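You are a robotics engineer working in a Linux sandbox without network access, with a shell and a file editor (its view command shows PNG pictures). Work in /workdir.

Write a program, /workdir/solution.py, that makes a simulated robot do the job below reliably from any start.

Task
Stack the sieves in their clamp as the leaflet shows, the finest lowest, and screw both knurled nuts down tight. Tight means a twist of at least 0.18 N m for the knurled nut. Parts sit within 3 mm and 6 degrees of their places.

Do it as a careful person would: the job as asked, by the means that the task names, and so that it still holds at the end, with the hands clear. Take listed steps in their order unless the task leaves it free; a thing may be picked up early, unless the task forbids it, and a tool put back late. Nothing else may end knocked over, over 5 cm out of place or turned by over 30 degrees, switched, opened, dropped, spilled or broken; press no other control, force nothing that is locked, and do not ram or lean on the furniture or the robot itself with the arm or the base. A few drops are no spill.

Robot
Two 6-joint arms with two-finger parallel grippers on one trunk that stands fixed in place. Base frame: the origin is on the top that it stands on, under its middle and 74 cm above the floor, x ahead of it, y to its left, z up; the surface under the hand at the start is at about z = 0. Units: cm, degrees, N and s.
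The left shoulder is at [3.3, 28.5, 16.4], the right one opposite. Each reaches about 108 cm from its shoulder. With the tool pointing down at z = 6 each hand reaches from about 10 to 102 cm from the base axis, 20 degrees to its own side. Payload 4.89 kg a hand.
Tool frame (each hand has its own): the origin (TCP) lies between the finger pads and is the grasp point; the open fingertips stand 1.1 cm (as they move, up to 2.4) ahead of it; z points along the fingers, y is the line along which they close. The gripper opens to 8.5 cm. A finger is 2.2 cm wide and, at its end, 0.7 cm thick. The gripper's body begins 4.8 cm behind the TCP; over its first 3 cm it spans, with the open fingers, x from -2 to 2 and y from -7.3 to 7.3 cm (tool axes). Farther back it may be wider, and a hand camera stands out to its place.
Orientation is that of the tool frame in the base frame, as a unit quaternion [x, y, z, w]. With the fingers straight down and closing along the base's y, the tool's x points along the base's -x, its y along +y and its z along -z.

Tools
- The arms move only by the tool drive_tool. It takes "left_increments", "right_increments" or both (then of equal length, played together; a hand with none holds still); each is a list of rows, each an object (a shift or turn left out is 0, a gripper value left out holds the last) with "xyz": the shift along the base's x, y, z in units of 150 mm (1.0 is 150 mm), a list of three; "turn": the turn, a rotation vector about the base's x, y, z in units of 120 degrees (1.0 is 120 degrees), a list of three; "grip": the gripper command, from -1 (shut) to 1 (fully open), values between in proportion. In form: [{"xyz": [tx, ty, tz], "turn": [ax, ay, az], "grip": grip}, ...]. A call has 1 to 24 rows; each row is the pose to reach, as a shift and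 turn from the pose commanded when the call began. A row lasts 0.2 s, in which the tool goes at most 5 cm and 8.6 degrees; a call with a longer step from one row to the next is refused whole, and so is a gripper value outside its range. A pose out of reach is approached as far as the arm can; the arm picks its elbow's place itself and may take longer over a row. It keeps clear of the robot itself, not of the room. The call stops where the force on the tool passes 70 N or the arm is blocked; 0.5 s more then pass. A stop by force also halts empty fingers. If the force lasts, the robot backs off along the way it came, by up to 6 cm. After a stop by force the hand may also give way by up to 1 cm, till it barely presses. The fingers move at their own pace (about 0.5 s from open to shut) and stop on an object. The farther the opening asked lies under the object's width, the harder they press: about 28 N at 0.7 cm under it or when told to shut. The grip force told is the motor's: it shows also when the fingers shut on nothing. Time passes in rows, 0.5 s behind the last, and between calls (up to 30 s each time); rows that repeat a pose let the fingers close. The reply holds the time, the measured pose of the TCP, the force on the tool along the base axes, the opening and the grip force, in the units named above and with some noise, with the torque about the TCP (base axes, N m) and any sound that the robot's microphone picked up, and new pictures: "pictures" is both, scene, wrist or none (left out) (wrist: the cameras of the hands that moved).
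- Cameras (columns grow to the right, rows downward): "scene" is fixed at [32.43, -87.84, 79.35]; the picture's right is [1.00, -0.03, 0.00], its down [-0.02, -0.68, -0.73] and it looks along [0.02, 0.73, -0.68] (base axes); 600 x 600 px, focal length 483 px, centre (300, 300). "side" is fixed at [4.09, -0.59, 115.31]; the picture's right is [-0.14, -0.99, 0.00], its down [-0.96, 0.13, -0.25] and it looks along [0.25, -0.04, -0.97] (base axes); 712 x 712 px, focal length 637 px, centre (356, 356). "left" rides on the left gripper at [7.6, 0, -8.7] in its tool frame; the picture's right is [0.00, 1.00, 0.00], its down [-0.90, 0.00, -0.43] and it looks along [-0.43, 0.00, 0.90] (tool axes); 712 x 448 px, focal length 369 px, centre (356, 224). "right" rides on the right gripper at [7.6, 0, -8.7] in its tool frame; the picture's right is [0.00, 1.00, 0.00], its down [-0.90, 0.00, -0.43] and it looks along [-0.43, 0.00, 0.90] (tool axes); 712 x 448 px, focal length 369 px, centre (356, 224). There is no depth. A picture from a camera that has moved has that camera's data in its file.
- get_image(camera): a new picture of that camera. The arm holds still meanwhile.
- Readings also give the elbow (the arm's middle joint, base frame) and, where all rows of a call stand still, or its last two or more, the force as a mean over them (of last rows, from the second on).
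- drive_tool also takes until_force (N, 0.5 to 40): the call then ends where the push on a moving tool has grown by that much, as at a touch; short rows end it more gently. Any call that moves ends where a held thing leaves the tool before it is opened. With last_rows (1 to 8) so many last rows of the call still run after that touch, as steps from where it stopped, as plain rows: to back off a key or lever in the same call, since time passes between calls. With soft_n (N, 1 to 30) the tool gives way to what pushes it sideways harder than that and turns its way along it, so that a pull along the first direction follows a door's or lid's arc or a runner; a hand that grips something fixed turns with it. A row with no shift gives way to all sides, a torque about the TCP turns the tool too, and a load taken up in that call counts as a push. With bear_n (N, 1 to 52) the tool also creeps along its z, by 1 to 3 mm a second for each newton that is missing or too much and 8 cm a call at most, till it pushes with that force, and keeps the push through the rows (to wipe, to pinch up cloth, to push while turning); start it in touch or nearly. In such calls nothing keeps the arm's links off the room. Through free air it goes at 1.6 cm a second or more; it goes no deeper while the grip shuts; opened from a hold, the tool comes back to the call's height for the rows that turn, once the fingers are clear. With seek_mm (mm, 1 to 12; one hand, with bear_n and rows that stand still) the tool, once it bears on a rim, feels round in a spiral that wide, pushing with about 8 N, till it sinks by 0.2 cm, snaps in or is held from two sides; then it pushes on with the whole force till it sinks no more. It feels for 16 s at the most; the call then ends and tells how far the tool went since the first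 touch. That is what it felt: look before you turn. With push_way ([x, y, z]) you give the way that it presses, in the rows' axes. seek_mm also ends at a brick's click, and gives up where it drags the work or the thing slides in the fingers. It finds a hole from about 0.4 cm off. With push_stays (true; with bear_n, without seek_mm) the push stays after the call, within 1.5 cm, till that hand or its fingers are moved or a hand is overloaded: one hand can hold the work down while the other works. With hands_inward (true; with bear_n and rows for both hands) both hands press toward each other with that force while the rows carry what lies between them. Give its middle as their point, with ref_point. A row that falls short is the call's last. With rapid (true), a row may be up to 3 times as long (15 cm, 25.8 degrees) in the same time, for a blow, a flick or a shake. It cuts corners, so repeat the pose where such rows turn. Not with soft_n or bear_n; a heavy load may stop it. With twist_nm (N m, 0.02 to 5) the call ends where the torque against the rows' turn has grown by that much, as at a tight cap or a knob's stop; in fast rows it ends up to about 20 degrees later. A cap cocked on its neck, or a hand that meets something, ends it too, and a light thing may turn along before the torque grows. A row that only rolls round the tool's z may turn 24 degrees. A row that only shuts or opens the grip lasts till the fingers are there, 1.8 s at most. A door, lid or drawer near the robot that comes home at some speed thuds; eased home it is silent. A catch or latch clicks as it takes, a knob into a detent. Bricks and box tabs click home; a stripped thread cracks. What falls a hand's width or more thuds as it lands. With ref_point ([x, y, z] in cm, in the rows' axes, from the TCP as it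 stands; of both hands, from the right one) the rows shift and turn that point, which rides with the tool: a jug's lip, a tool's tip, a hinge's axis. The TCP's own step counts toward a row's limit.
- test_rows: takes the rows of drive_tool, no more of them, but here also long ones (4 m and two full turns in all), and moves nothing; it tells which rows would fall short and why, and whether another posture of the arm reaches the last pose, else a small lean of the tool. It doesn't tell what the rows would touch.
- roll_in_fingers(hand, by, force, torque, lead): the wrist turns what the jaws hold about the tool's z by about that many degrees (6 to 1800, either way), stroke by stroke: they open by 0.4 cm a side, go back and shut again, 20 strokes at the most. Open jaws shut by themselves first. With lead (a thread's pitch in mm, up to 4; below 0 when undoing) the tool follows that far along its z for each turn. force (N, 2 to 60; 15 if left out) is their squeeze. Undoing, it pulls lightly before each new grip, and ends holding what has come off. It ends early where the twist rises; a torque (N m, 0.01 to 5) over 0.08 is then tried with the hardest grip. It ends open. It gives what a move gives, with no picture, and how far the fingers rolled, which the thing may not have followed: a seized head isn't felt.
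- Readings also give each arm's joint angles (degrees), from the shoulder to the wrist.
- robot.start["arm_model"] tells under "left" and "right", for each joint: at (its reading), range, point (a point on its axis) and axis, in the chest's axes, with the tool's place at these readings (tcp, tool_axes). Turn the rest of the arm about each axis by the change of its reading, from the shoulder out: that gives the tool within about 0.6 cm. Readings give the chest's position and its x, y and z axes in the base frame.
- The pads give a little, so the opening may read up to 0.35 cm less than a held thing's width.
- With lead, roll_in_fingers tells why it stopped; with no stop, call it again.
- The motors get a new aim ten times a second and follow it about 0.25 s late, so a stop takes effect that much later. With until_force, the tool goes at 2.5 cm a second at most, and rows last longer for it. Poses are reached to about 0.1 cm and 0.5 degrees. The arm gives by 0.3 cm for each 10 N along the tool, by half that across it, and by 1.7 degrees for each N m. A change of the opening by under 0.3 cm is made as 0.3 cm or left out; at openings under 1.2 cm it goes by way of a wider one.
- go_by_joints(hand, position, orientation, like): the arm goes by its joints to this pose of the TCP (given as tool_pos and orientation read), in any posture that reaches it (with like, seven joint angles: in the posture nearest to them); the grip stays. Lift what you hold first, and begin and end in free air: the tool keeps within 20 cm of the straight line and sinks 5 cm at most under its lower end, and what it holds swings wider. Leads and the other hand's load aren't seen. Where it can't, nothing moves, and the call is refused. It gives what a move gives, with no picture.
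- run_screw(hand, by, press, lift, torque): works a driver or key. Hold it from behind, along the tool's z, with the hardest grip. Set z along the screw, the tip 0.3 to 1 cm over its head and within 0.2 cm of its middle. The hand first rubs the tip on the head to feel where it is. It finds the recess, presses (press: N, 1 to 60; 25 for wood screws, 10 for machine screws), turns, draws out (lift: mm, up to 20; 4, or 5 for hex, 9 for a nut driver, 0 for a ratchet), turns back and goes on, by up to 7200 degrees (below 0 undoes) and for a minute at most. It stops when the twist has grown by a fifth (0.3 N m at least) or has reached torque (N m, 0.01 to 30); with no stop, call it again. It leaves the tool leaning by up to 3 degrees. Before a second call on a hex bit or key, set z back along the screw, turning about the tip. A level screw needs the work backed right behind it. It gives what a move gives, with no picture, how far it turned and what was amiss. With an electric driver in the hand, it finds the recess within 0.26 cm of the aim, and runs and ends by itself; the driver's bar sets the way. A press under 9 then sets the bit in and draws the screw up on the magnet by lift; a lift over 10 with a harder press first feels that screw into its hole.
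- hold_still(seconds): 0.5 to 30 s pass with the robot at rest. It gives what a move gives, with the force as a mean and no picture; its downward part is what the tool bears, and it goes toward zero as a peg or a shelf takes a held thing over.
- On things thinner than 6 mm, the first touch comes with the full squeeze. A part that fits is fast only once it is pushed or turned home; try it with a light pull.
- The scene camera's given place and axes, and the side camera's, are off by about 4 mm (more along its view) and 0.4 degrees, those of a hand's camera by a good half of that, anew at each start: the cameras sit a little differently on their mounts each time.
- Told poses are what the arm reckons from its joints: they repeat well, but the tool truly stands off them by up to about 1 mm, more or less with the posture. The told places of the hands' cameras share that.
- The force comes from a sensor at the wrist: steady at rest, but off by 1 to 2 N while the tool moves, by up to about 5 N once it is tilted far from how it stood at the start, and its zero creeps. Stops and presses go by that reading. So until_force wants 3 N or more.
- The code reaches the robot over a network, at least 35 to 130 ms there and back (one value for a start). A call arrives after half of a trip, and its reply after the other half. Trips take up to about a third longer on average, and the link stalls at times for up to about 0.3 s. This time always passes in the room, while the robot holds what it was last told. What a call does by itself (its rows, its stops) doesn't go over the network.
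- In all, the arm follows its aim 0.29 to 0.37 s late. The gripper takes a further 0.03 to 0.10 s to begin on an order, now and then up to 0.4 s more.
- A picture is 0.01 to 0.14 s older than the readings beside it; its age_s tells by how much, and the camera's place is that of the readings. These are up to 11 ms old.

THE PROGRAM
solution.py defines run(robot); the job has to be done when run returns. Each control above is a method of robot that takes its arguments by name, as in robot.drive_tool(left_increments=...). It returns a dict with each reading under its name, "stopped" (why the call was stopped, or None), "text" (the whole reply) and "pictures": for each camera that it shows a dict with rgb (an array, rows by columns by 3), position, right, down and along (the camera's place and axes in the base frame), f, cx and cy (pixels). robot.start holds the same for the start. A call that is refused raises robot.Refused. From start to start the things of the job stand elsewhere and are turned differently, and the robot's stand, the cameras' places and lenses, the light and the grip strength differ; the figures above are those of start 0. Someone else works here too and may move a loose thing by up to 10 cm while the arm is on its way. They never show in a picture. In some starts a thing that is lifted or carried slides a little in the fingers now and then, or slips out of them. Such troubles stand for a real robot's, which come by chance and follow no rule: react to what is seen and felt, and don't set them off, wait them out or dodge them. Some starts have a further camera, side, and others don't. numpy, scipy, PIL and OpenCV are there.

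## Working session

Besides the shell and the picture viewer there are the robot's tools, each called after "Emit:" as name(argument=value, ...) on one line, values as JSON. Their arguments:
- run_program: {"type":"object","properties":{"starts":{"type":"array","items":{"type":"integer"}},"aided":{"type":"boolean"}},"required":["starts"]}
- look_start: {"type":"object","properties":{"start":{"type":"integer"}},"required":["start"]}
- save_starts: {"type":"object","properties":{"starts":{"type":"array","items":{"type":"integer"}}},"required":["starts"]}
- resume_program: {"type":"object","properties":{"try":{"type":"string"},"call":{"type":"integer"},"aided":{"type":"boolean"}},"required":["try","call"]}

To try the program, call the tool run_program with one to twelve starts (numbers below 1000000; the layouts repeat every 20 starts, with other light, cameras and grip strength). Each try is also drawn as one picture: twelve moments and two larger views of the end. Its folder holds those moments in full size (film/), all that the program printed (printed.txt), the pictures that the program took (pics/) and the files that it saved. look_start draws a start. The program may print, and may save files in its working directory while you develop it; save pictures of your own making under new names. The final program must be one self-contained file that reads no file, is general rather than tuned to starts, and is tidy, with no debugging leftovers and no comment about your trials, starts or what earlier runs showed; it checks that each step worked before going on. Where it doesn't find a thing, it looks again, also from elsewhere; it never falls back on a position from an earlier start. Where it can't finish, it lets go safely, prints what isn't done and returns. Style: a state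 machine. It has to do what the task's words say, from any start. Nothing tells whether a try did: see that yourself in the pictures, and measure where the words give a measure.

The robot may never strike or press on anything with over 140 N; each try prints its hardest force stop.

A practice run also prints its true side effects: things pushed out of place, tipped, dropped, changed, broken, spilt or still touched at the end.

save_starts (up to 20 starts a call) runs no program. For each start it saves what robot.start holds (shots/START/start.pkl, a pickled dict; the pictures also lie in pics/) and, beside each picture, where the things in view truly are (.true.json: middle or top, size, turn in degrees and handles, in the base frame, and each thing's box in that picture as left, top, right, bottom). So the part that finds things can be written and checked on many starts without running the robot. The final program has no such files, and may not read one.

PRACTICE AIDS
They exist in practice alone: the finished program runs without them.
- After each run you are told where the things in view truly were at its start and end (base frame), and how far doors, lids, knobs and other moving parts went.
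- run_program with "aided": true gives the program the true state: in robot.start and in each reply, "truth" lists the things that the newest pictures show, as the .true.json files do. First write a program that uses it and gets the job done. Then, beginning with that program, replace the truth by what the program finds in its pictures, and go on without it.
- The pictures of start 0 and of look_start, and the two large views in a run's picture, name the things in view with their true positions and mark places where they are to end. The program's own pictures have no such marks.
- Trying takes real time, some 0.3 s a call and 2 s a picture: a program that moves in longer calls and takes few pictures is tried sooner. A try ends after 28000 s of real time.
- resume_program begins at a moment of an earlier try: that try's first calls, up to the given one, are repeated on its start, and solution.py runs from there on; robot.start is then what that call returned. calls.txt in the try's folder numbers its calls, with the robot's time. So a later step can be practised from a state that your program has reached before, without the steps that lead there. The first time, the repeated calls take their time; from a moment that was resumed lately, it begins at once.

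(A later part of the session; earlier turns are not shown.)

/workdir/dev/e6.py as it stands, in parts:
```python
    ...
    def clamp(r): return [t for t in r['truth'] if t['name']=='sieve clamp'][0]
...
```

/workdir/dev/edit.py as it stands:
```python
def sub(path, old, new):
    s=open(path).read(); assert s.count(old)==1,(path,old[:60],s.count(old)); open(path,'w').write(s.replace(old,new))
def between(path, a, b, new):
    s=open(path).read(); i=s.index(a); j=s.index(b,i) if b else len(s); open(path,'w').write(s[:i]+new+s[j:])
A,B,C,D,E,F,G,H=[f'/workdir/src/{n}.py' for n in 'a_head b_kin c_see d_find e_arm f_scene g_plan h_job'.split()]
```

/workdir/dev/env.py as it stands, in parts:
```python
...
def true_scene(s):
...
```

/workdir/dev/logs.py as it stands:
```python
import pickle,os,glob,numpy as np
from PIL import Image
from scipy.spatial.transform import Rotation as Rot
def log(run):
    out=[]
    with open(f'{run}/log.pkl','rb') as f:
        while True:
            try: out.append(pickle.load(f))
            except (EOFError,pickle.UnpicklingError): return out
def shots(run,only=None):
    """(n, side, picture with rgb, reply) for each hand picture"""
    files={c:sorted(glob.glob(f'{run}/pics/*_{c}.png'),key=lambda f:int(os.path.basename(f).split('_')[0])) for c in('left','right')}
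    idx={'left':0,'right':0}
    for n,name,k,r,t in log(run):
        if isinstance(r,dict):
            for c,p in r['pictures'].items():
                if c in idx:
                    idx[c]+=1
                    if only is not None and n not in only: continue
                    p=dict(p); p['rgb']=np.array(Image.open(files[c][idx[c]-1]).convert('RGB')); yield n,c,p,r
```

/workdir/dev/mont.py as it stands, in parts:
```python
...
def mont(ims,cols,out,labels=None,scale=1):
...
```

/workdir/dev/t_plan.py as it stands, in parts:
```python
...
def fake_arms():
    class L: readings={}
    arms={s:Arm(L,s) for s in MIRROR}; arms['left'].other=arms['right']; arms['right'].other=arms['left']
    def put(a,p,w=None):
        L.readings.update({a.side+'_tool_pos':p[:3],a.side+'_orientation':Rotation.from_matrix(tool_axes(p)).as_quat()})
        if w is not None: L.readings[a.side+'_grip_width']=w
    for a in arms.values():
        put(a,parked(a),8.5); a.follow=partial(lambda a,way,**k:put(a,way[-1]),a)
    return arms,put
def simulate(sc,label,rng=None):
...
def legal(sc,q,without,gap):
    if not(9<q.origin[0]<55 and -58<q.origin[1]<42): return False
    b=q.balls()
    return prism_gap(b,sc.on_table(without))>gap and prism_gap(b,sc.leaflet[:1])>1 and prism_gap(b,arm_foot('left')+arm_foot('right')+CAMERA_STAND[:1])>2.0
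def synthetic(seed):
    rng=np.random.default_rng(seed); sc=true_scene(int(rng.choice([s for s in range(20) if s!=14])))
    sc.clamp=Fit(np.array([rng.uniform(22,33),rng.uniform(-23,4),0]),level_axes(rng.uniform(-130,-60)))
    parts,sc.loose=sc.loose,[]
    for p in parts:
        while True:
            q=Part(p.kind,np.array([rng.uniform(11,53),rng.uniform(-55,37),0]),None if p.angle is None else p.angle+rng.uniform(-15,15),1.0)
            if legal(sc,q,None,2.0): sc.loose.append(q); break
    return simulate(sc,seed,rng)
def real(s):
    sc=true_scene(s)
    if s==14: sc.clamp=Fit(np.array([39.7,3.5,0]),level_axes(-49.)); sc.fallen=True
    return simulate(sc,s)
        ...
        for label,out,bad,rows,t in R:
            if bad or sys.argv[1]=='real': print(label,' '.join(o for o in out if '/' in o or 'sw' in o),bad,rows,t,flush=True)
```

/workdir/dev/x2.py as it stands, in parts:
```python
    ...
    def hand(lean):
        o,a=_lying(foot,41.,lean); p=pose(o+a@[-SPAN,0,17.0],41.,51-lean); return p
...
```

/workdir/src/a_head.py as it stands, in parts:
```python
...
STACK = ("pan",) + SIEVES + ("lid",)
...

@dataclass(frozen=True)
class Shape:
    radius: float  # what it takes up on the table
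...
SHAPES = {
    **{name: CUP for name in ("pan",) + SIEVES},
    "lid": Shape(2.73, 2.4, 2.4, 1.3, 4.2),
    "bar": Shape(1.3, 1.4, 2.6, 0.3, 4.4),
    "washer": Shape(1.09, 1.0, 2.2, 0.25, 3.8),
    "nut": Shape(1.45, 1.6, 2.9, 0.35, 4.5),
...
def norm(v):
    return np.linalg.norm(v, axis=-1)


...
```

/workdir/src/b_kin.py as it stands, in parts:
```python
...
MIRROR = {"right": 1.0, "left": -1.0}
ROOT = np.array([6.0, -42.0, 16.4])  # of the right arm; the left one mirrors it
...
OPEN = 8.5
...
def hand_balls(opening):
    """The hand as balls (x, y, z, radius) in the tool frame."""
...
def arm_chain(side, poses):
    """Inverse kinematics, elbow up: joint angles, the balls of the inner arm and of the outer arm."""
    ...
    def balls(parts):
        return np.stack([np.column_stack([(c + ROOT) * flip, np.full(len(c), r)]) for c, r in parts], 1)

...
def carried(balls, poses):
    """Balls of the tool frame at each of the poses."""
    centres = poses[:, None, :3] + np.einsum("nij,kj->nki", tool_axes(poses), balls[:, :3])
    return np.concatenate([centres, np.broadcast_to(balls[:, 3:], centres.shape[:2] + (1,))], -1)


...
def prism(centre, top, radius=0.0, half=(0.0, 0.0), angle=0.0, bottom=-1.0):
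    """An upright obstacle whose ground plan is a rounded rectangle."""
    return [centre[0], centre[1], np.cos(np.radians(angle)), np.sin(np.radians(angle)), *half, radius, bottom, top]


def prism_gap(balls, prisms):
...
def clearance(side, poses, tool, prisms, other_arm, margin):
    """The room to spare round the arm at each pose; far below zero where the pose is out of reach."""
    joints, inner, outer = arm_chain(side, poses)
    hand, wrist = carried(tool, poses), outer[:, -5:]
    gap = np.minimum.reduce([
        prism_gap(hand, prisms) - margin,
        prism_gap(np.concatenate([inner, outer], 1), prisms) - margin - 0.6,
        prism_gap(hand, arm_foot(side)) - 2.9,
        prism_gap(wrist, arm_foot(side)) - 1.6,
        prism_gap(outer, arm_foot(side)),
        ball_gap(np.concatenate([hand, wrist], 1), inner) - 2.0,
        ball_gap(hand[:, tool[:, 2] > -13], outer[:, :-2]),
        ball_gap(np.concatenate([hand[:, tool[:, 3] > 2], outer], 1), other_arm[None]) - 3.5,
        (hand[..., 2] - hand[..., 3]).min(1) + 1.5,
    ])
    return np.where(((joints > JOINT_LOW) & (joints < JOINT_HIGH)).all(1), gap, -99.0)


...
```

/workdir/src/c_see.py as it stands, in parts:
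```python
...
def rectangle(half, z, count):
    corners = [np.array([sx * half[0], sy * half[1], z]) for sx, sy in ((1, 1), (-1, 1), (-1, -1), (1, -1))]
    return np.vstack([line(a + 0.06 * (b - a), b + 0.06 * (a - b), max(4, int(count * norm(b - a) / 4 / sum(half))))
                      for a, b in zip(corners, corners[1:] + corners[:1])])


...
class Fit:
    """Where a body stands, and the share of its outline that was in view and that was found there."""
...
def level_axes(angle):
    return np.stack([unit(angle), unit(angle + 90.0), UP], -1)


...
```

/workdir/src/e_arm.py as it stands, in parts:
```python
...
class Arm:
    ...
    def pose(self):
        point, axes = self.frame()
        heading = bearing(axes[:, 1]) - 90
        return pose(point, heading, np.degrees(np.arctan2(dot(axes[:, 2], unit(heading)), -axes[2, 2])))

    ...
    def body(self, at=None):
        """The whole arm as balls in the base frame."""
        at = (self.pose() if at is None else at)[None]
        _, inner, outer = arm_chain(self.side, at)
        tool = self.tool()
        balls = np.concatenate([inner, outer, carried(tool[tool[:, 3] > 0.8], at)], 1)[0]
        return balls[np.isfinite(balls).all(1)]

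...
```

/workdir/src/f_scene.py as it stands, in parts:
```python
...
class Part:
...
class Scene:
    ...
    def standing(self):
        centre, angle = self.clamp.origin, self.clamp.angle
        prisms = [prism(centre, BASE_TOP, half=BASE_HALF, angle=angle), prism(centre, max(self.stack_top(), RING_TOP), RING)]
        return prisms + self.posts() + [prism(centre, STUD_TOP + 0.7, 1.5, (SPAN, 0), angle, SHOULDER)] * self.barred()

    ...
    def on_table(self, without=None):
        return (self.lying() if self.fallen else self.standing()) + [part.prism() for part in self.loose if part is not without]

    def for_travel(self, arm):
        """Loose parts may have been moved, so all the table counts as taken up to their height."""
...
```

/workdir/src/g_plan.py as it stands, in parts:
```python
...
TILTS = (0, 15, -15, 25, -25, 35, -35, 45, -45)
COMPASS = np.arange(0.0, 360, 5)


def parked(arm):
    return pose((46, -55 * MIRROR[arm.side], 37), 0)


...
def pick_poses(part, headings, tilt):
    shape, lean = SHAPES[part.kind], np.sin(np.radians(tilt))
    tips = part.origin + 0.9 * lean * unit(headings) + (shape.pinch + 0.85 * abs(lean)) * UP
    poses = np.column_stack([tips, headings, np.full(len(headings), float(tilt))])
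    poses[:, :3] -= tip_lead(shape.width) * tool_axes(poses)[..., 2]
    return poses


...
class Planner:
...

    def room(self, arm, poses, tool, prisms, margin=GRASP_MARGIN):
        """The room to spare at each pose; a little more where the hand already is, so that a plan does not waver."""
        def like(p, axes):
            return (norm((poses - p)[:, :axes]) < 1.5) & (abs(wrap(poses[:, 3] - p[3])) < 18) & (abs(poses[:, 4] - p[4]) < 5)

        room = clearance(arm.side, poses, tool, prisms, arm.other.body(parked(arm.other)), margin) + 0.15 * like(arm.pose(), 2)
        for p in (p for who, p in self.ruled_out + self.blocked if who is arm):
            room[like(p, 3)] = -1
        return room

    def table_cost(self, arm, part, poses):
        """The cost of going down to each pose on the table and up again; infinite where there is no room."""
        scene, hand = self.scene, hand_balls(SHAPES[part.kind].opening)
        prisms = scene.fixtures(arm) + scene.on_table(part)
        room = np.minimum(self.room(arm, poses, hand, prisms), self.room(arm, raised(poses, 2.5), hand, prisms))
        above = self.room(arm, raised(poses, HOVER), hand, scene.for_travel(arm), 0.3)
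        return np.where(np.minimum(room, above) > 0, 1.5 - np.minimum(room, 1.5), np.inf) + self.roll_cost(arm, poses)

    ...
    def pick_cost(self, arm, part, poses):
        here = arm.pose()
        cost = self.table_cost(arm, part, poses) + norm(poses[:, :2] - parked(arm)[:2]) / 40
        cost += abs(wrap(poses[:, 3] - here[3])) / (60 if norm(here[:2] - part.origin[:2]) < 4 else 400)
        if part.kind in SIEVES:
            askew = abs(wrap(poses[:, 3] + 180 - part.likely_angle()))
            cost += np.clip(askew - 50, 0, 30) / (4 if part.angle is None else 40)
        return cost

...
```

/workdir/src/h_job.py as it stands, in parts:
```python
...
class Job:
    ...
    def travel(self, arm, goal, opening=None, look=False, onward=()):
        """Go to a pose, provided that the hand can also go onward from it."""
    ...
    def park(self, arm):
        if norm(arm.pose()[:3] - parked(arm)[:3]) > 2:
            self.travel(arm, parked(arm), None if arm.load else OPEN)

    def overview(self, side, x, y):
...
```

```bash
cd /workdir/dev; OMP_NUM_THREADS=1 timeout 570 python t_plan.py 0 90
```

```text
0 blu:r45/T-25 tea:l-35/T-15 bar:r-80/T25 was:r20/T-25 nut:r-65/T-45 ['NOWAY-pick right [ 46. -55.  37.   0.   0.]>[45.16 28.97  7.99 10.    0.  ]', 'NOWAY-escape right [ 47.34 -51.59  30.    45.   -25.  ]>[ 46. -55.  37.   0.   0.]', 'NOWAY-park right [ 24.97 -21.89  29.59   6.16   0.  ]>[ 46. -55.  37.   0.   0.]', 'NOWAY-pick right [ 46. -55.  37.   0.   0.]>[  40.     22.      7.99 -352.76    0.  ]', 'NOWAY-park right [ 24.97 -21.89  29.59  -3.84   0.  ]>[ 46. -55.  37.   0.   0.]', 'NOWAY-park right [ 46. -55.  37.   0.   0.]>[ 46. -55.  37.   0.   0.]', 'NOWAY-pick right [ 46. -55.  37.   0.   0.]>[ 37.06 -46.65   7.82 -80.02  25.  ]', 'NOWAY-escape right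 [ 37.06 -46.65  30.   -80.02  25.  ]>[ 46. -55.  37.   0.   0.]', 'NOWAY-park right [  40.4    -5.52    7.82 -130.02   25.  ]>[ 46. -55.  37.   0.   0.]', 'NOWAY-pick right [ 46. -55.  37.   0.   0.]>[ 44.06 -32.98   7.66   0.     0.  ]', 'NOWAY-escape right [ 25.72 -40.96  30.    20.   -25.  ]>[ 46. -55.  37.   0.   0.]', 'NOWAY-pick right [ 20.58 -27.35  29.32   6.16   0.  ]>[ 21.13 -51.15   7.63 295.   -45.  ]', 'NOWAY-escape right [ 21.13 -51.15  30.   -65.   -45.  ]>[ 46. -55.  37.   0.   0.]', 'NOWAY-spot right [ 21.13 -51.15   7.63 -65.   -45.  ]>[ 42.44 -22.94   7.63 -65.   -45.  ]'] 431 20.1
10 gre:l-50/T-25 red:r35/T-35 ['UNREACHABLE bar [ 25.26 -41.33   0.  ] clamp [24.28 -0.63  0.  ] -120'] 448 7.4
15 lid:r75/T-25 was:l-40/T-15 nut:l10/T-15 ['UNREACHABLE bar [ 19.48 -51.34   0.  ] clamp [ 30.97 -13.7    0.  ] -127'] 462 7.7
16 yel:r-45/T15 red:r-50/T-15 bar:r-78/T-25 ['NOWAY-pick right [ 26.74 -20.46  30.3   19.37   0.  ]>[ 27.38 -49.15   7.82 -78.32 -25.  ]', 'NOWAY-escape right [ 27.38 -49.15  30.   -78.32 -25.  ]>[ 46. -55.  37.   0.   0.]', 'UNREACHABLE nut [ 17.04 -36.48   0.  ] clamp [ 26.74 -20.46   0.  ] -106'] 479 10.0
18 yel:l-55/T-45 was:r0/T-15 was:r0/T-15 was:r-55/T-15 was:r-60/T-15 ['NOWAY-pick left [ 29.89 -15.42  29.59 -69.21   0.  ]>[  30.97  -43.74    7.99 -430.59    0.  ]', 'NOWAY-clamp left [ 30.97 -43.74   7.99 -70.59   0.  ]>[ 29.89 -15.42  29.59 -69.21   0.  ]'] 597 13.6
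22 tea:l5/T-15 gre:r130/T25 lid:r0/T-15 nut:r110/T-35 ['NOWAY-pick right [ 24.19 -20.61  29.59  55.72   0.  ]>[ 19.16 -49.21   8.16 130.    25.  ]', 'NOWAY-escape right [  19.16  -49.21   30.   -230.     25.  ]>[ 46. -55.  37.   0.   0.]', 'NOWAY-spot right [  19.16  -49.21    8.16 -230.     25.  ]>[  38.29  -26.35    8.16 -230.     25.  ]'] 606 12.3
23 pur:r-5/T-45 was:r10/T-15 was:r10/T-15 ['UNREACHABLE bar [16.26 34.4   0.  ] clamp [ 29.06 -19.53   0.  ] -122'] 485 8.2
25 pan:r-155/T35 ora:r-100/T-25 red:l-125/T15 was:l-70/T-35 ['NOWAY-pick right [ 46. -55.  37.   0.   0.]>[ 16.66 -33.97   8.11 205.    35.  ]', 'NOWAY-escape right [  16.66  -33.97   30.   -155.     35.  ]>[ 46. -55.  37.   0.   0.]', 'NOWAY-pick right [ 22.   -17.15  29.59  20.76   0.  ]>[ 33.66 -48.32   8.16 260.   -25.  ]', 'NOWAY-escape right [  33.66  -48.32   30.   -100.    -25.  ]>[ 46. -55.  37.   0.   0.]', 'NOWAY-spot right [  33.66  -48.32    8.16 -100.    -25.  ]>[ 37.84 -28.43   8.16 250.   -25.  ]', 'NOWAY-park right [ 22.   -17.15  29.59 -64.24   0.  ]>[ 46. -55.  37.   0.   0.]', 'NOWAY-pick right [ 46. -55.  37.   0.   0.]>[  38.     22.      7.99 -339.13    0.  ]', 'NOWAY-park right [ 22.   -17.15  29.29  75.76   0.  ]>[ 46. -55.  37.   0.   0.]', 'NOWAY-park right [ 46. -55.  37.   0.   0.]>[ 46. -55.  37.   0.   0.]', 'NOWAY-pick right [ 46. -55.  37.   0.   0.]>[38.   22.    7.66 10.    0.  ]', 'NOWAY-park right [ 20.28 -23.94  29.26  15.76   0.  ]>[ 46. -55.  37.   0.   0.]', 'NOWAY-pick right [ 46. -55.  37.   0.   0.]>[33.09 28.82  7.72 55.    0.  ]'] 465 17.7
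27 red:l-75/T-15 nut:l-40/T0 ['UNREACHABLE bar [ 16.89 -49.83   0.  ] clamp [ 25.45 -19.73   0.  ] -107', 'NOWAY-park right [ 23.36 -26.41  29.26   7.65   0.  ]>[ 46. -55.  37.   0.   0.]', 'NOWAY-pick right [ 46. -55.  37.   0.   0.]>[38.   22.    7.72 10.    0.  ]'] 446 5.5
32 yel:l25/T-15 ora:l-10/T-15 red:l-50/T-15 was:r-40/T-35 was:r-40/T-15 was:r-40/T-15 was:r-40/T-15 ['UNREACHABLE bar [47.69 -2.55  0.  ] clamp [ 28.29 -12.82   0.  ] -107'] 607 11.2
36 blu:r50/T-15 tea:r15/T-25 nut:r-30/T-35 ['UNREACHABLE bar [19.46 32.31  0.  ] clamp [26.38  1.13  0.  ] -102'] 451 5.7
38 yel:l-20/T-15 red:r-25/T-45 nut:r30/T-35 ['UNREACHABLE washer [ 13.9  -33.56   0.  ] clamp [24.75 -3.55  0.  ] -86'] 479 6.3
39 pur:r75/T-35 lid:l-35/T-15 nut:r-55/T-25 nut:r-55/T-15 ['NOWAY-pick right [ 46. -55.  37.   0.   0.]>[ 20.08 -54.85   7.86 305.   -25.  ]', 'NOWAY-escape right [ 20.08 -54.85  30.   -55.   -25.  ]>[ 46. -55.  37.   0.   0.]', 'NOWAY-spot right [ 20.08 -54.85   7.86 -55.   -25.  ]>[ 40.36 -22.51   7.86 -55.   -25.  ]'] 587 9.6
43 pan:r-10/T-15 tea:r100/T-25 red:l-55/T0 lid:l-140/T0 was:r-10/T-25 was:r135/T-15 ['NOWAY-park right [ 22.48 -22.46  29.59  53.74   0.  ]>[ 46. -55.  37.   0.   0.]', 'NOWAY-pick right [ 46. -55.  37.   0.   0.]>[  36.     22.      7.99 -670.48    0.  ]', 'NOWAY-park right [ 22.48 -22.46  29.59  48.74   0.  ]>[ 46. -55.  37.   0.   0.]', 'NOWAY-pick right [ 46. -55.  37.   0.   0.]>[36.  22.   8.7 15.   0. ]', 'NOWAY-escape right [ 25.15 -37.28  30.   -10.   -25.  ]>[ 46. -55.  37.   0.   0.]', 'NOWAY-park right [ 38.63 -22.11   7.79 -10.   -25.  ]>[ 46. -55.  37.   0.   0.]', 'NOWAY-pick right [ 46. -55.  37.   0.   0.]>[ 11.26 -18.29   7.8  135.   -15.  ]', 'NOWAY-escape right [  11.26  -18.29   30.   -225.    -15.  ]>[ 46. -55.  37.   0.   0.]',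 'NOWAY-park right [ 38.07 -21.61   7.8   80.   -15.  ]>[ 46. -55.  37.   0.   0.]', 'NOWAY-pick right [ 46. -55.  37.   0.   0.]>[36.47 -2.88  7.72  0.    0.  ]', 'NOWAY-park right [ 24.73 -29.09  29.32  -1.26   0.  ]>[ 46. -55.  37.   0.   0.]', 'NOWAY-pick left [46. 55. 37.  0.  0.]>[ 31.85 -43.71   7.72 335.     0.  ]', 'NOWAY-clamp left [ 31.85 -43.71   7.72 -25.     0.  ]>[ 20.23 -15.83  29.32 -61.26   0.  ]'] 559 17.1
46 ora:r75/T-35 ['UNREACHABLE bar [17.35 34.18  0.  ] clamp [ 22.85 -15.64   0.  ] -86'] 439 4.2
51 was:l5/T-25 nut:r-55/T-15 nut:r-55/T-15 ['UNREACHABLE bar [ 21.47 -44.74   0.  ] clamp [ 25.38 -16.12   0.  ] -114'] 520 5.9
52 pur:r-60/T-15 nut:r20/T-15 ['UNREACHABLE bar [ 17.11 -30.56   0.  ] clamp [28.32 -8.97  0.  ] -130'] 493 5.4
60 pur:l10/T0 yel:r15/T-15 red:r-175/T25 bar:l-97/T-15 nut:r-55/T45 ['NOWAY-pick right [ 22.3  -21.52  29.59  -5.67   0.  ]>[  32.04  -54.89    7.99 -395.61    0.  ]', 'NOWAY-clamp right [ 32.04 -54.89   7.99 -35.61   0.  ]>[ 22.3  -21.52  29.59  -5.67   0.  ]', 'NOWAY-escape right [  19.89  -35.99   30.   -175.     25.  ]>[ 46. -55.  37.   0.   0.]', 'NOWAY-park right [ 22.3  -21.52  29.59 -20.67   0.  ]>[ 46. -55.  37.   0.   0.]', 'NOWAY-pick right [ 46. -55.  37.   0.   0.]>[ 38.    22.     7.69 118.42   0.  ]', 'NOWAY-park right [ 25.73 -27.62  29.26   4.33   0.  ]>[ 46. -55.  37.   0.   0.]', 'NOWAY-pick right [ 46. -55.  37.   0.   0.]>[ 14.13 -27.88   7.63 305.    45.  ]', 'NOWAY-escape right [ 14.13 -27.88  30.   -55.    45.  ]>[ 46. -55.  37.   0.   0.]', 'NOWAY-park right [ 37.82 -20.98   7.63 -80.    45.  ]>[ 46. -55.  37.   0.   0.]'] 535 13.2
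63 pan:r30/T-35 pur:r25/T-15 gre:r10/T-25 gre:r10/T-15 red:l10/T-15 nut:r100/T15 nut:l-25/T-15 ['UNREACHABLE bar [ 25.91 -39.92   0.  ] clamp [ 32.91 -17.69   0.  ] -95'] 669 11.1
64 pur:r80/T-15 yel:l-65/T-15 lid:r-55/T-35 ['NOWAY-pick right [ 27.76 -21.23  29.59  12.3    0.  ]>[ 17.04 -53.79   8.75 305.   -35.  ]', 'NOWAY-escape right [ 17.04 -53.79  30.   -55.   -35.  ]>[ 46. -55.  37.   0.   0.]', 'NOWAY-spot right [ 17.04 -53.79   8.75 -55.   -35.  ]>[ 40.49 -24.71   8.75 -55.   -35.  ]'] 519 8.9
66 gre:r-20/T-25 bar:r-90/T-45 ['NOWAY-spot right [ 19.28 -54.99   7.59 -89.51 -45.  ]>[ 39.99   1.05   7.59  90.49 -45.  ]', 'UNREACHABLE washer [ 15.82 -37.18   0.  ] clamp [ 29.62 -21.03   0.  ] -86'] 445 6.4
72 pur:r-95/T-15 was:l-65/T0 nut:r-10/T-15 ['NOWAY-pick right [ 46. -55.  37.   0.   0.]>[ 41.05 -26.44   7.99   0.     0.  ]', 'NOWAY-pick right [ 22.07 -16.75  29.59  18.     0.  ]>[ 35.05 -50.51   8.14 265.   -15.  ]', 'NOWAY-escape right [ 35.05 -50.51  30.   -95.   -15.  ]>[ 46. -55.  37.   0.   0.]', 'NOWAY-spot right [ 35.05 -50.51   8.14 -95.   -15.  ]>[ 35.88 -22.25   8.14 245.   -15.  ]', 'NOWAY-park right [ 22.07 -16.75  29.59   3.     0.  ]>[ 46. -55.  37.   0.   0.]', 'NOWAY-pick right [ 46. -55.  37.   0.   0.]>[  44.06  -39.43    7.99 -304.08    0.  ]', 'NOWAY-park right [ 22.07 -16.75  29.59   3.     0.  ]>[ 46. -55.  37.   0.   0.]', 'NOWAY-park right [ 46. -55.  37.   0.   0.]>[ 46. -55.  37.   0.   0.]', 'NOWAY-pick right [ 46. -55.  37.   0.   0.]>[ 51.45 -18.85   8.7    0.     0.  ]', 'UNREACHABLE bar [12.26  4.12  0.  ] clamp [ 22.07 -16.75   0.  ] -122', 'NOWAY-park right [ 22.07 -16.75  30.3   33.     0.  ]>[ 46. -55.  37.   0.   0.]', 'NOWAY-park right [ 46. -55.  37.   0.   0.]>[ 46. -55.  37.   0.   0.]', 'NOWAY-pick right [ 46. -55.  37.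   0.   0.]>[38.   22.    7.66 10.    0.  ]', 'NOWAY-park right [ 18.36 -22.69  29.26  23.     0.  ]>[ 46. -55.  37.   0.   0.]', 'NOWAY-pick right [ 46. -55.  37.   0.   0.]>[ 26.19 -30.09   7.86 350.   -15.  ]', 'NOWAY-escape right [ 26.19 -30.09  30.   -10.   -15.  ]>[ 46. -55.  37.   0.   0.]'] 352 14.0
74 tea:r15/T-15 gre:l-20/T-15 yel:r-10/T-25 was:r-55/T-15 nut:r-35/T-15 ['UNREACHABLE bar [ 48.77 -15.19   0.  ] clamp [27.73 -4.74  0.  ] -83'] 508 7.9
80 blu:l-20/T-15 tea:l-55/T0 lid:r45/T-15 was:l-35/T-15 was:r-25/T-45 nut:r10/T-35 nut:l-55/T0 ['NOWAY-pick right [ 46. -55.  37.   0.   0.]>[ 35.6  -34.39   7.99   0.     0.  ]', 'NOWAY-park right [ 22.2  -22.01  29.59  46.63   0.  ]>[ 46. -55.  37.   0.   0.]', 'NOWAY-pick right [ 46. -55.  37.   0.   0.]>[  28.36   22.3     7.99 -677.94    0.  ]', 'NOWAY-park right [ 22.2  -22.01  29.59  41.63   0.  ]>[ 46. -55.  37.   0.   0.]', 'NOWAY-pick right [ 46. -55.  37.   0.   0.]>[  38.     22.      7.99 -320.52    0.  ]', 'NOWAY-escape right [ 29.89 -42.82  30.    45.   -15.  ]>[ 46. -55.  37.   0.   0.]', 'NOWAY-park right [  22.2   -22.01   29.29 -268.37    0.  ]>[ 46. -55.  37.   0.   0.]', 'NOWAY-park right [ 46. -55.  37.   0.   0.]>[ 46. -55.  37.   0.   0.]', 'NOWAY-pick right [ 46. -55.  37.   0.   0.]>[ 20.56 -35.19   7.56 335.   -45.  ]', 'NOWAY-escape right [ 20.56 -35.19  30.   -25.   -45.  ]>[ 46. -55.  37.   0.   0.]', 'NOWAY-park right [ 22.4  -29.01  29.26  -3.37   0.  ]>[ 46. -55.  37.   0.   0.]', 'NOWAY-pick right [ 46. -55.  37.   0.   0.]>[ 21.5  -40.49   7.78  10.   -35.  ]', 'NOWAY-escape right [ 21.5  -40.49  30.    10.   -35.  ]>[ 46. -55.  37.   0.   0.]', 'NOWAY-park right [ 38.83 -21.85   7.78  10.   -35.  ]>[ 46. -55.  37.   0.   0.]', 'NOWAY-pick right [ 46. -55.  37.   0.   0.]>[38.    0.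    7.72  0.    0.  ]'] 510 20.4
86 blu:r10/T-15 ora:r0/T-15 ['UNREACHABLE bar [ 17.77 -40.99   0.  ] clamp [23.93 -6.38  0.  ] -104'] 458 5.2
```

```bash
cd /workdir/dev; python - <<'E'
from env import *
import matplotlib
E
python - <<'E'
import sys; sys.path.insert(0,'/workdir/dev')
from env import *
col=dict(pan=(150,150,150),purple=(140,40,200),blue=(30,60,230),teal=(0,170,170),green=(0,170,0),yellow=(220,210,0),orange=(250,130,0),red=(230,0,0),lid=(90,90,90),bar=(0,0,0),washer=(0,0,0),nut=(170,130,0))
ims=[]
for s in range(20):
    sc=true_scene(s); im=np.full((230,360,3),255,np.uint8); Z=3
    P=lambda p:(int((55-p[1])*Z),int((72-p[0])*Z))
    for side in MIRROR: cv2.circle(im,P(ROOT*[1,MIRROR[side],1]),int(7.7*Z),(200,200,255),-1)
    cv2.circle(im,P((0,0)),15,(200,200,255),-1)
    def box(pr,c):
        x,y,cs,sn,hx,hy=pr[:6]; pts=[P((x+a*hx*cs-b*hy*sn,y+a*hx*sn+b*hy*cs)) for a,b in((1,1),(-1,1),(-1,-1),(1,-1))]; cv2.polylines(im,[np.array(pts)],True,c,1)
    box(sc.leaflet[0],(0,0,0)); box(sc.standing()[0],(255,0,255))
    for p in sc.loose:
        if p.kind=='bar': box(p.prism(),(0,0,0))
        else: cv2.circle(im,P(p.origin),int(SHAPES[p.kind].radius*Z),col[p.kind],-1)
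    cv2.rectangle(im,(0,0),(359,229),(0,0,0),1)
    ims.append(im); print(s,sc.clamp.origin[:2],round(sc.clamp.angle),[(p.origin[:2],p.angle) for p in sc.loose if p.kind=='bar'])
mont(ims,4,'/workdir/pics/m.png',[str(i) for i in range(20)])
E
```

```text
0 [27.6 -8.9] -93 [(array([43.8, -0.3]), -116.0)]
1 [26.7  0.6] -107 [(array([41.7, 12.1]), -84.0)]
2 [24.6 -9.7] -115 [(array([43.3, -3.3]), -125.0)]
3 [ 26.5 -14.5] -126 [(array([43.2,  3.6]), -96.0)]
4 [24.5  0.6] -94 [(array([44.5, 14.3]), -83.0)]
5 [28.4 -1.4] -94 [(array([39.6, 12.3]), -90.0)]
6 [ 26.8 -10.8] -96 [(array([42.5,  6.8]), -76.0)]
7 [27.4 -9.9] -80 [(array([43.5, 14. ]), -110.0)]
8 [ 31.  -20.5] -96 [(array([42.9,  4.6]), -97.0)]
9 [ 27.7 -10. ] -106 [(array([44.2, 14.3]), -96.0)]
10 [ 28.6 -19.5] -71 [(array([44. ,  1.4]), -93.0)]
11 [25.9  1.1] -107 [(array([45.3, 21.7]), -82.0)]
12 [26.   0.1] -89 [(array([42.1, 19.2]), -85.0)]
13 [ 23.9 -10.5] -93 [(array([39.3, -1.1]), -87.0)]
14 [52.7 14.6] 131 [(array([53.1,  1.3]), -65.0)]
15 [28.8 -0.2] -116 [(array([42.7, 21. ]), -92.0)]
16 [ 26.3 -10. ] -76 [(array([45.8,  1.4]), -104.0)]
17 [29.   0.4] -110 [(array([41.2, 25.3]), -90.0)]
18 [ 28.8 -10. ] -84 [(array([41.3,  3.6]), -100.0)]
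19 [23.6 -0.3] -71 [(array([44.8, 11.7]), -75.0)]Traceback (most recent call last):
  File "<stdin>", line 2, in <module>
ModuleNotFoundError: No module named 'matplotlib'
```

View /workdir/pics/m.png

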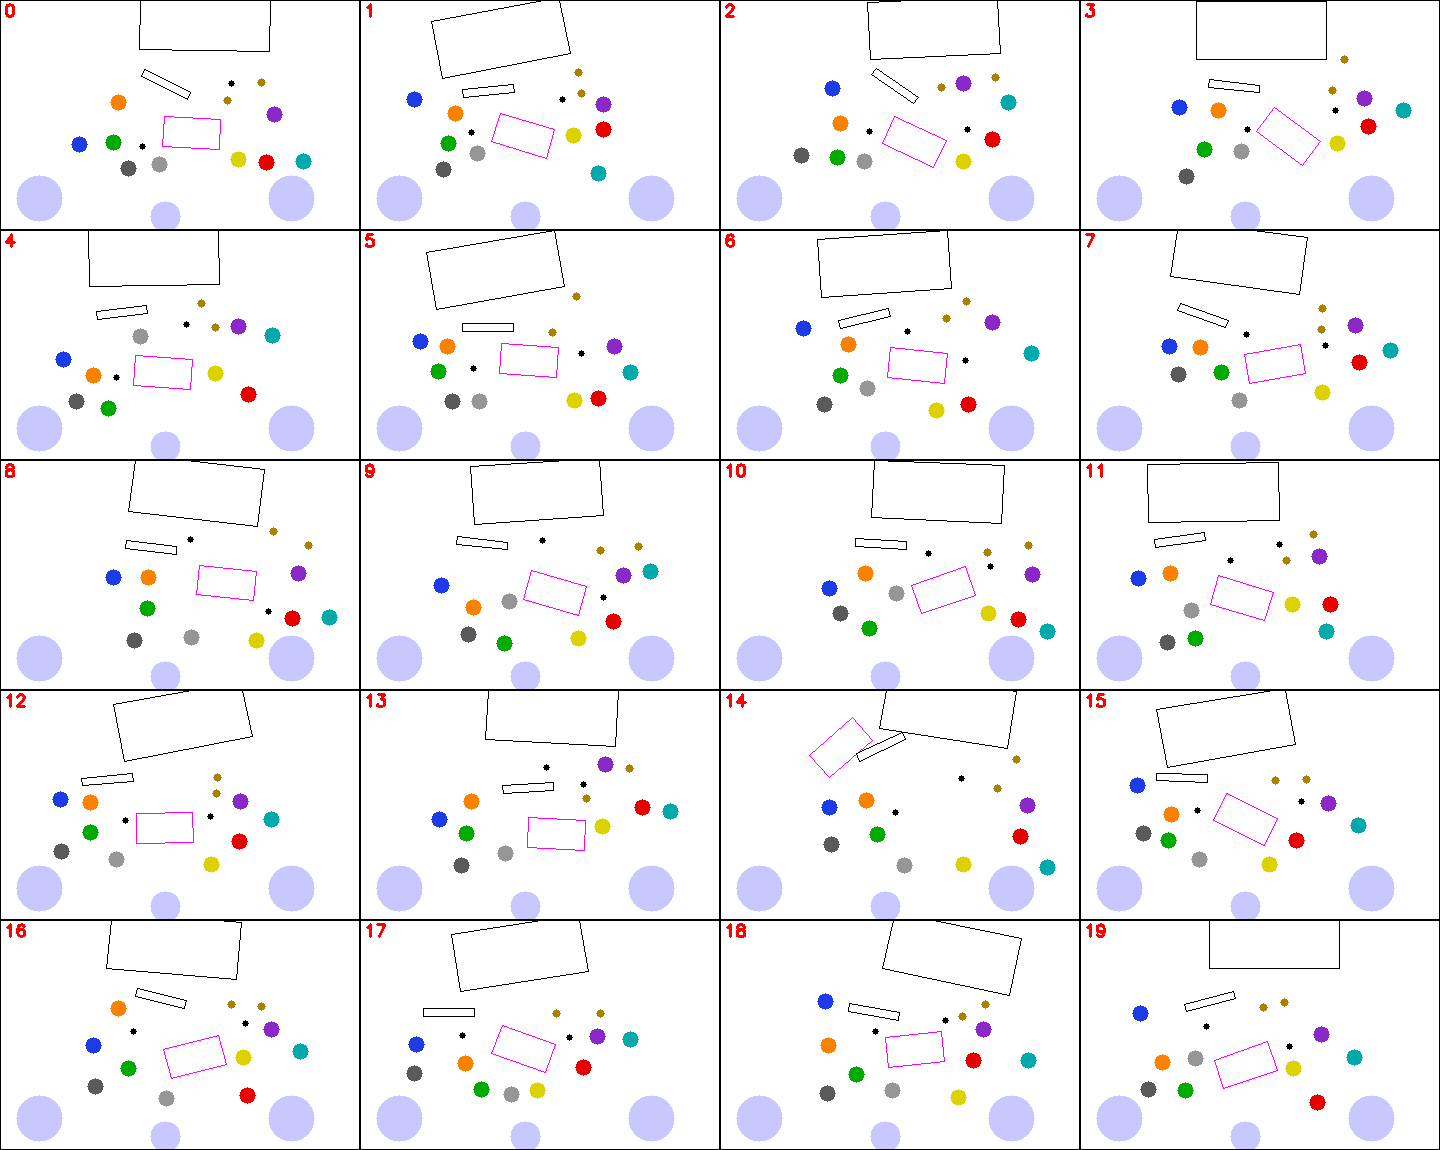

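```bash
cd /workdir/dev; grep -n "parked" ../src/*.py; python - <<'E'
exec(open('edit.py').read())
sub(B,'''        prism_gap(np.concatenate([inner, outer], 1), prisms) - margin - 0.6,
''','''        prism_gap(outer, prisms) - margin - 0.6,
        prism_gap(inner, prisms) - 0.9,
''')
between(G,'def parked(arm):','@dataclass\nclass Move:','')
sub(G,'''COMPASS = np.arange(0.0, 360, 5)
''','''COMPASS = np.arange(0.0, 360, 5)
PARKING = ((46, -55), (52, -52), (54, -46), (54, -40))  # of the right arm; the later ones swing its shoulder less
''')
sub(G,'''    def room(self, arm, poses''','''    def parked(self, arm):
        """The first parking place in which the arm is well clear of the clamp."""
        poses = np.array([pose((x, y * MIRROR[arm.side], 37), 0) for x, y in PARKING])
        room = prism_gap(arm_chain(arm.side, poses)[1], self.scene.for_travel(arm))
        return poses[np.minimum(room, 1.5).argmax()]

    def room(self, arm, poses''')
s=open(G).read()
s=s.replace('arm.other.body(parked(arm.other))','arm.other.body(self.parked(arm.other))').replace(' parked(arm)[:2]',' self.parked(arm)[:2]')
open(G,'w').write(s)
sub(H,'''        if norm(arm.pose()[:3] - parked(arm)[:3]) > 2:
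            self.travel(arm, parked(arm), None if arm.load else OPEN)
''','''        goal = self.planner.parked(arm)
        if norm(arm.pose()[:3] - goal[:3]) > 2:
            self.travel(arm, goal, None if arm.load else OPEN)
''')
s=open('t_plan.py').read()
s=s.replace("put(a,parked(a),8.5)","put(a,pose((54,-40*MIRROR[a.side],37),0),8.5)").replace("parked(a","pl.parked(a")
i=s.index('def synthetic'); j=s.index('def real')
s=s[:i]+'''def synthetic(seed):
    rng=np.random.default_rng(seed); sc=true_scene(int(rng.choice([s for s in range(20) if s!=14])))
    g0=round(sc.clamp.origin[1]/10-0.04)*10; g=rng.choice([0,-10,-20]); d=np.array([0,g-g0,0])
    sc.clamp=Fit(np.array([rng.uniform(23,31),g+rng.uniform(-1,1),0]),level_axes(rng.uniform(-126,-62)))
    sc.leaflet=[[p[0],p[1]+g-g0,*p[2:]] for p in sc.leaflet]
    parts,sc.loose=sc.loose,[]
    for p in sorted(parts,key=lambda p:p.kind!='bar'):
        for i in range(9999):
            q=Part(p.kind,p.origin+d+np.array([*rng.normal(0,2.5+i/30,2),0]),None if p.angle is None else p.angle+rng.uniform(-15,15),1.0)
            if legal(sc,q,None,2.2): sc.loose.append(q); break
    return simulate(sc,f'{seed} {sc.clamp.origin[:2]} {sc.clamp.angle:.0f}',rng)
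'''+s[j:]
s=s.replace("print(label,' '.join(o for o in out if '/' in o or 'sw' in o),bad,rows,t,flush=True)","print(label,' '.join(o for o in out if '/' in o or 'sw' in o),len(bad),bad[:3],rows,t,flush=True)").replace("-58<q.origin[1]<42","-57<q.origin[1]<42").replace("9<q.origin[0]","10.5<q.origin[0]")
open('t_plan.py','w').write(s)
E
OMP_NUM_THREADS=1 timeout 570 python t_plan.py 0 90
```

```text
../src/g_plan.py:11:def parked(arm):
../src/g_plan.py:52:        room = clearance(arm.side, poses, tool, prisms, arm.other.body(parked(arm.other)), margin) + 0.15 * like(arm.pose(), 2)
../src/g_plan.py:81:        cost = self.table_cost(arm, part, poses) + norm(poses[:, :2] - parked(arm)[:2]) / 40
../src/g_plan.py:103:        return Move(arm, part, picks[i], x, headings[j], cost[i, j] + norm(self.scene.seat("bar", x)[:2] - parked(arm)[:2]) / 40)
../src/g_plan.py:108:        cost = self.table_cost(arm, part, picks) + abs(tilt) / 25 + norm(picks[:, :2] - parked(arm)[:2]) / 40
../src/h_job.py:59:        if norm(arm.pose()[:3] - parked(arm)[:3]) > 2:
../src/h_job.py:60:            self.travel(arm, parked(arm), None if arm.load else OPEN)
10 [ 24.66 -19.34] -116 pur:r-110/T-25 tea:r-65/T-15 yel:r95/T-35 red:r25/T-15 was:r35/T-25 was:r35/T-15 6 ['NOWAY-pick right [ 54. -46.  37.   0.   0.]>[ 32.82 -50.12   8.16 250.   -25.  ]', 'NOWAY-escape right [  32.82  -50.12   30.   -110.    -25.  ]>[ 54. -46.  37.   0.   0.]', 'NOWAY-spot right [  32.82  -50.12    8.16 -110.    -25.  ]>[ 38.   -22.46   8.16 -90.   -25.  ]'] 526 17.3
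17 [ 24.29 -19.88] -102 pur:r-135/T-25 tea:r-70/T-15 yel:r-15/T-45 red:r15/T-25 was:r30/T-15 was:r30/T-15 6 ['NOWAY-pick right [ 24.29 -19.88  29.59  22.56   0.  ]>[ 33.65 -53.82   8.16 225.   -25.  ]', 'NOWAY-escape right [  33.65  -53.82   30.   -135.    -25.  ]>[ 52. -52.  37.   0.   0.]', 'NOWAY-spot right [  33.65  -53.82    8.16 -135.    -25.  ]>[ 38.   -22.46   8.16 -90.   -25.  ]'] 535 18.8
18 [ 28.74 -10.44] -121 pan:l-170/T15 red:r-30/T-15 lid:l-60/T-15 2 ['NOWAY-pick left [ 28.74 -10.44  29.59 -65.71   0.  ]>[  32.19  -44.11    7.99 -425.21    0.  ]', 'NOWAY-clamp left [ 32.19 -44.11   7.99 -65.21   0.  ]>[ 28.74 -10.44  29.59 -70.71   0.  ]'] 513 7.6
22 [ 24.59 -10.82] -84 tea:r-20/T-25 yel:r35/T-15 red:r-35/T-15 lid:l-5/T-15 1 ['UNREACHABLE bar [43.91 14.12  0.  ] clamp [ 24.59 -10.82   0.  ] -84'] 520 8.4
27 [ 25.51 -20.76] -105 pur:r-110/T-25 tea:r-65/T-25 yel:r0/T-45 red:r10/T-35 nut:r-20/T-15 nut:r-25/T-15 6 ['NOWAY-pick right [ 52. -52.  37.   0.   0.]>[ 30.55 -51.53   8.16 250.   -25.  ]', 'NOWAY-escape right [  30.55  -51.53   30.   -110.    -25.  ]>[ 52. -52.  37.   0.   0.]', 'NOWAY-spot right [  30.55  -51.53    8.16 -110.    -25.  ]>[ 38.04 -22.46   8.16 -85.   -25.  ]'] 513 19.3
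31 [ 23.54 -19.65] -96 pan:l-45/T0 pur:r5/T-15 tea:r-35/T-25 yel:r15/T-35 red:r-50/T-45 was:r20/T-25 6 ['NOWAY-pick right [ 23.54 -19.65  29.59  39.24   0.  ]>[ 14.64 -56.09   8.16 325.   -25.  ]', 'NOWAY-escape right [ 14.64 -56.09  30.   -35.   -25.  ]>[ 52. -52.  37.   0.   0.]', 'NOWAY-spot right [ 14.64 -56.09   8.16 -35.   -25.  ]>[ 38.35 -24.29   8.16 320.   -25.  ]'] 499 17.3
35 [26.67 -9.13] -65 tea:r10/T-45 gre:l-20/T-15 red:r-20/T-15 1 ['UNREACHABLE bar [45.32  2.11  0.  ] clamp [26.67 -9.13  0.  ] -65'] 499 7.5
46 [ 23.62 -20.45] -86 pan:l-55/T0 gre:l-180/T15 red:r15/T-25 was:r-10/T-25 1 ['UNREACHABLE yellow [ 14.72 -32.87   0.  ] clamp [ 23.62 -20.45   0.  ] -86'] 531 9.1
51 [ 25.46 -20.49] -112 tea:r-105/T-15 yel:r20/T-25 red:r50/T-15 was:r-25/T-15 was:r-25/T-15 3 ['NOWAY-pick right [ 25.46 -20.49  29.59  13.25   0.  ]>[ 29.2  -54.87   8.14 255.   -15.  ]', 'NOWAY-escape right [  29.2   -54.87   30.   -105.    -15.  ]>[ 52. -52.  37.   0.   0.]', 'NOWAY-spot right [  29.2   -54.87    8.14 -105.    -15.  ]>[ 38.02 -24.28   8.14 -85.   -15.  ]'] 498 12.9
65 [27.15 -0.25] -111 gre:l-20/T-15 lid:l-30/T-15 2 ['NOWAY-pick left [27.15 -0.25 29.59 13.64  0.  ]>[  32.72  -43.02    7.99 -373.49    0.  ]', 'NOWAY-clamp left [ 32.72 -43.02   7.99 -13.49   0.  ]>[ 27.15  -0.25  29.59 -56.36   0.  ]'] 454 5.6
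67 [24.02 -9.97] -107 tea:r-50/T-15 red:r35/T-25 1 ['UNREACHABLE bar [44.35  8.2   0.  ] clamp [24.02 -9.97  0.  ] -107'] 489 5.2
72 [ 23.05 -20.54] -119 pur:r60/T-25 tea:r-70/T-25 yel:r-5/T-25 red:r-50/T-45 was:r-10/T-15 6 ['NOWAY-pick right [ 23.05 -20.54  29.59   6.31   0.  ]>[ 21.51 -56.38   8.16 290.   -25.  ]', 'NOWAY-escape right [ 21.51 -56.38  30.   -70.   -25.  ]>[ 54. -40.  37.   0.   0.]', 'NOWAY-spot right [ 21.51 -56.38   8.16 -70.   -25.  ]>[ 35.92 -24.45   8.16 260.   -25.  ]'] 490 16.4
79 [ 23.57 -19.15] -124 tea:r-130/T-15 yel:r25/T-35 red:r30/T-35 was:r5/T-15 nut:r35/T-15 3 ['NOWAY-pick right [ 23.57 -19.15  29.59   1.29   0.  ]>[ 33.07 -51.48   8.14 230.   -15.  ]', 'NOWAY-escape right [  33.07  -51.48   30.   -130.    -15.  ]>[ 54. -40.  37.   0.   0.]', 'NOWAY-spot right [  33.07  -51.48    8.14 -130.    -15.  ]>[  35.93  -24.27    8.14 -105.    -15.  ]'] 466 12.7
80 [ 23.15 -20.93] -88 pan:l-25/T0 tea:r-85/T-15 gre:l-55/T0 yel:r85/T-35 red:r5/T-15 was:r0/T-15 was:r0/T-35 3 ['NOWAY-pick right [ 23.15 -20.93  29.59  47.06   0.  ]>[ 26.17 -56.     8.14 275.   -15.  ]', 'NOWAY-escape right [ 26.17 -56.    30.   -85.   -15.  ]>[ 52. -52.  37.   0.   0.]', 'NOWAY-spot right [ 26.17 -56.     8.14 -85.   -15.  ]>[ 38.07 -22.27   8.14 -75.   -15.  ]'] 560 15.4
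81 [24.69 -9.18] -87 tea:r30/T-35 yel:r0/T-15 lid:l-50/T-15 1 ['UNREACHABLE bar [44.78  2.21  0.  ] clamp [24.69 -9.18  0.  ] -87'] 483 6.4
89 [29.16 -9.54] -125 yel:r40/T-15 red:r35/T-15 lid:l-50/T-25 1 ['UNREACHABLE bar [44.82 11.13  0.  ] clamp [29.16 -9.54  0.  ] -125'] 518 7.1
```

```bash
cd /workdir/dev; cat > /tmp/b.py <<'E'
import sys; sys.path.insert(0,'/workdir/dev')
import t_plan
from t_plan import *
def sim(sc,label,rng):
    arms,put=fake_arms(); bar=[p for p in sc.loose if p.kind=='bar'][0]
    sc.loose=[p for p in sc.loose if p.kind not in STACK]; sc.placed=[(k,0.) for k in STACK]
    print(label,bar.origin,bar.angle,'gap to leaflet',prism_gap(bar.balls(),sc.leaflet[:1]))
    pl=Planner(sc); a=arms['left']; hand=hand_balls(4.4)
    for tilt in (0,-15,15):
        P=pick_poses(bar,bar.angle+np.array([0.,180]),tilt)
        H=carried(hand,P)
        print(tilt,prism_gap(H,sc.leaflet),prism_gap(H,sc.on_table(bar)),pl.table_cost(a,bar,P),[hand[np.argmin([prism_gap(b[None],sc.leaflet) for b in h])] for h in H])
t_plan.simulate=sim
for s in (22,35,67,81,89): synthetic(s)
for s in range(20):
    sc=true_scene(s); print(s,prism_gap([p for p in sc.loose if p.kind=='bar'][0].balls(),sc.leaflet[:1]),end='; ')
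E
python /tmp/b.py
```

```text
22 [ 24.59 -10.82] -84 [43.91 14.12  0.  ] -92.68016141878313 gap to leaflet [1.03]
0 [-0.54 -0.54] [12.1  11.81] [inf inf] [array([ 0.55,  2.85, -0.4 ,  0.75]), array([-0.55, -2.85, -0.4 ,  0.75])]
-15 [-0.5  -0.69] [11.1  12.39] [inf inf] [array([-0.55,  2.85, -0.4 ,  0.75]), array([-0.5 , -4.65, -2.9 ,  0.9 ])]
15 [-0.69 -0.5 ] [12.39  9.49] [inf inf] [array([ 0.5 ,  4.65, -2.9 ,  0.9 ]), array([ 0.55, -2.85, -0.4 ,  0.75])]
35 [26.67 -9.13] -65 [45.32  2.11  0.  ] -85.40136190218122 gap to leaflet [1.25]
0 [-0.31 -0.31] [11.39 11.39] [inf inf] [array([ 0.4 ,  5.37, -5.54,  0.95]), array([-0.4 , -5.37, -5.54,  0.95])]
-15 [-0.34 -0.55] [11.39 10.94] [inf inf] [array([-0.5 ,  4.65, -2.9 ,  0.9 ]), array([-0.4 , -5.37, -5.54,  0.95])]
15 [-0.55 -0.34] [10.94 11.39] [inf inf] [array([ 0.4 ,  5.37, -5.54,  0.95]), array([ 0.5 , -4.65, -2.9 ,  0.9 ])]
67 [24.02 -9.97] -107 [44.35  8.2   0.  ] -79.63317451696506 gap to leaflet [1.96]
0 [-0.34 -0.34] [4.86 4.86] [inf inf] [array([-0.4 ,  5.37, -5.54,  0.95]), array([ 0.4 , -5.37, -5.54,  0.95])]
-15 [-0.47 -0.45] [5.02 4.68] [inf inf] [array([-0.4 ,  5.37, -5.54,  0.95]), array([-0.4 , -5.37, -5.54,  0.95])]
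15 [-0.45 -0.47] [4.68 5.02] [inf inf] [array([ 0.4 ,  5.37, -5.54,  0.95]), array([ 0.4 , -5.37, -5.54,  0.95])]
81 [24.69 -9.18] -87 [44.78  2.21  0.  ] -85.03883654412839 gap to leaflet [1.81]
0 [-0.15 -0.15] [10.79 10.79] [inf inf] [array([ 0.5 ,  4.65, -2.9 ,  0.9 ]), array([-0.5 , -4.65, -2.9 ,  0.9 ])]
-15 [-0.07 -0.28] [10.79 10.84] [inf inf] [array([-0.5 ,  4.65, -2.9 ,  0.9 ]), array([-0.5 , -4.65, -2.9 ,  0.9 ])]
15 [-0.28 -0.07] [10.84 10.79] [inf inf] [array([ 0.5 ,  4.65, -2.9 ,  0.9 ]), array([ 0.5 , -4.65, -2.9 ,  0.9 ])]
89 [29.16 -9.54] -125 [43.55 16.14  0.  ] -81.65295738607246 gap to leaflet [2.62]
0 [3.8 3.8] [6.29 6.29] [0.13 0.41] [array([-0.5 ,  4.65, -2.9 ,  0.9 ]), array([ 0.5 , -4.65, -2.9 ,  0.9 ])]
-15 [2.13 4.16] [5.66 6.52] [0.1  0.36] [array([-0.4 ,  5.37, -5.54,  0.95]), array([ 0.7 , -2.6 ,  1.8 ,  0.42])]
15 [4.16 2.13] [6.52 5.66] [0.16 0.47] [array([-0.7 ,  2.6 ,  1.8 ,  0.42]), array([ 0.4 , -5.37, -5.54,  0.95])]
0 [7.19]; 1 [4.99]; 2 [3.35]; 3 [6.99]; 4 [6.7]; 5 [6.37]; 6 [5.47]; 7 [8.53]; 8 [9.74]; 9 [4.66]; 10 [7.52]; 11 [3.86]; 12 [4.22]; 13 [13.26]; 14 [0.51]; 15 [2.17]; 16 [6.03]; 17 [5.67]; 18 [13.35]; 19 [7.86]; 
```

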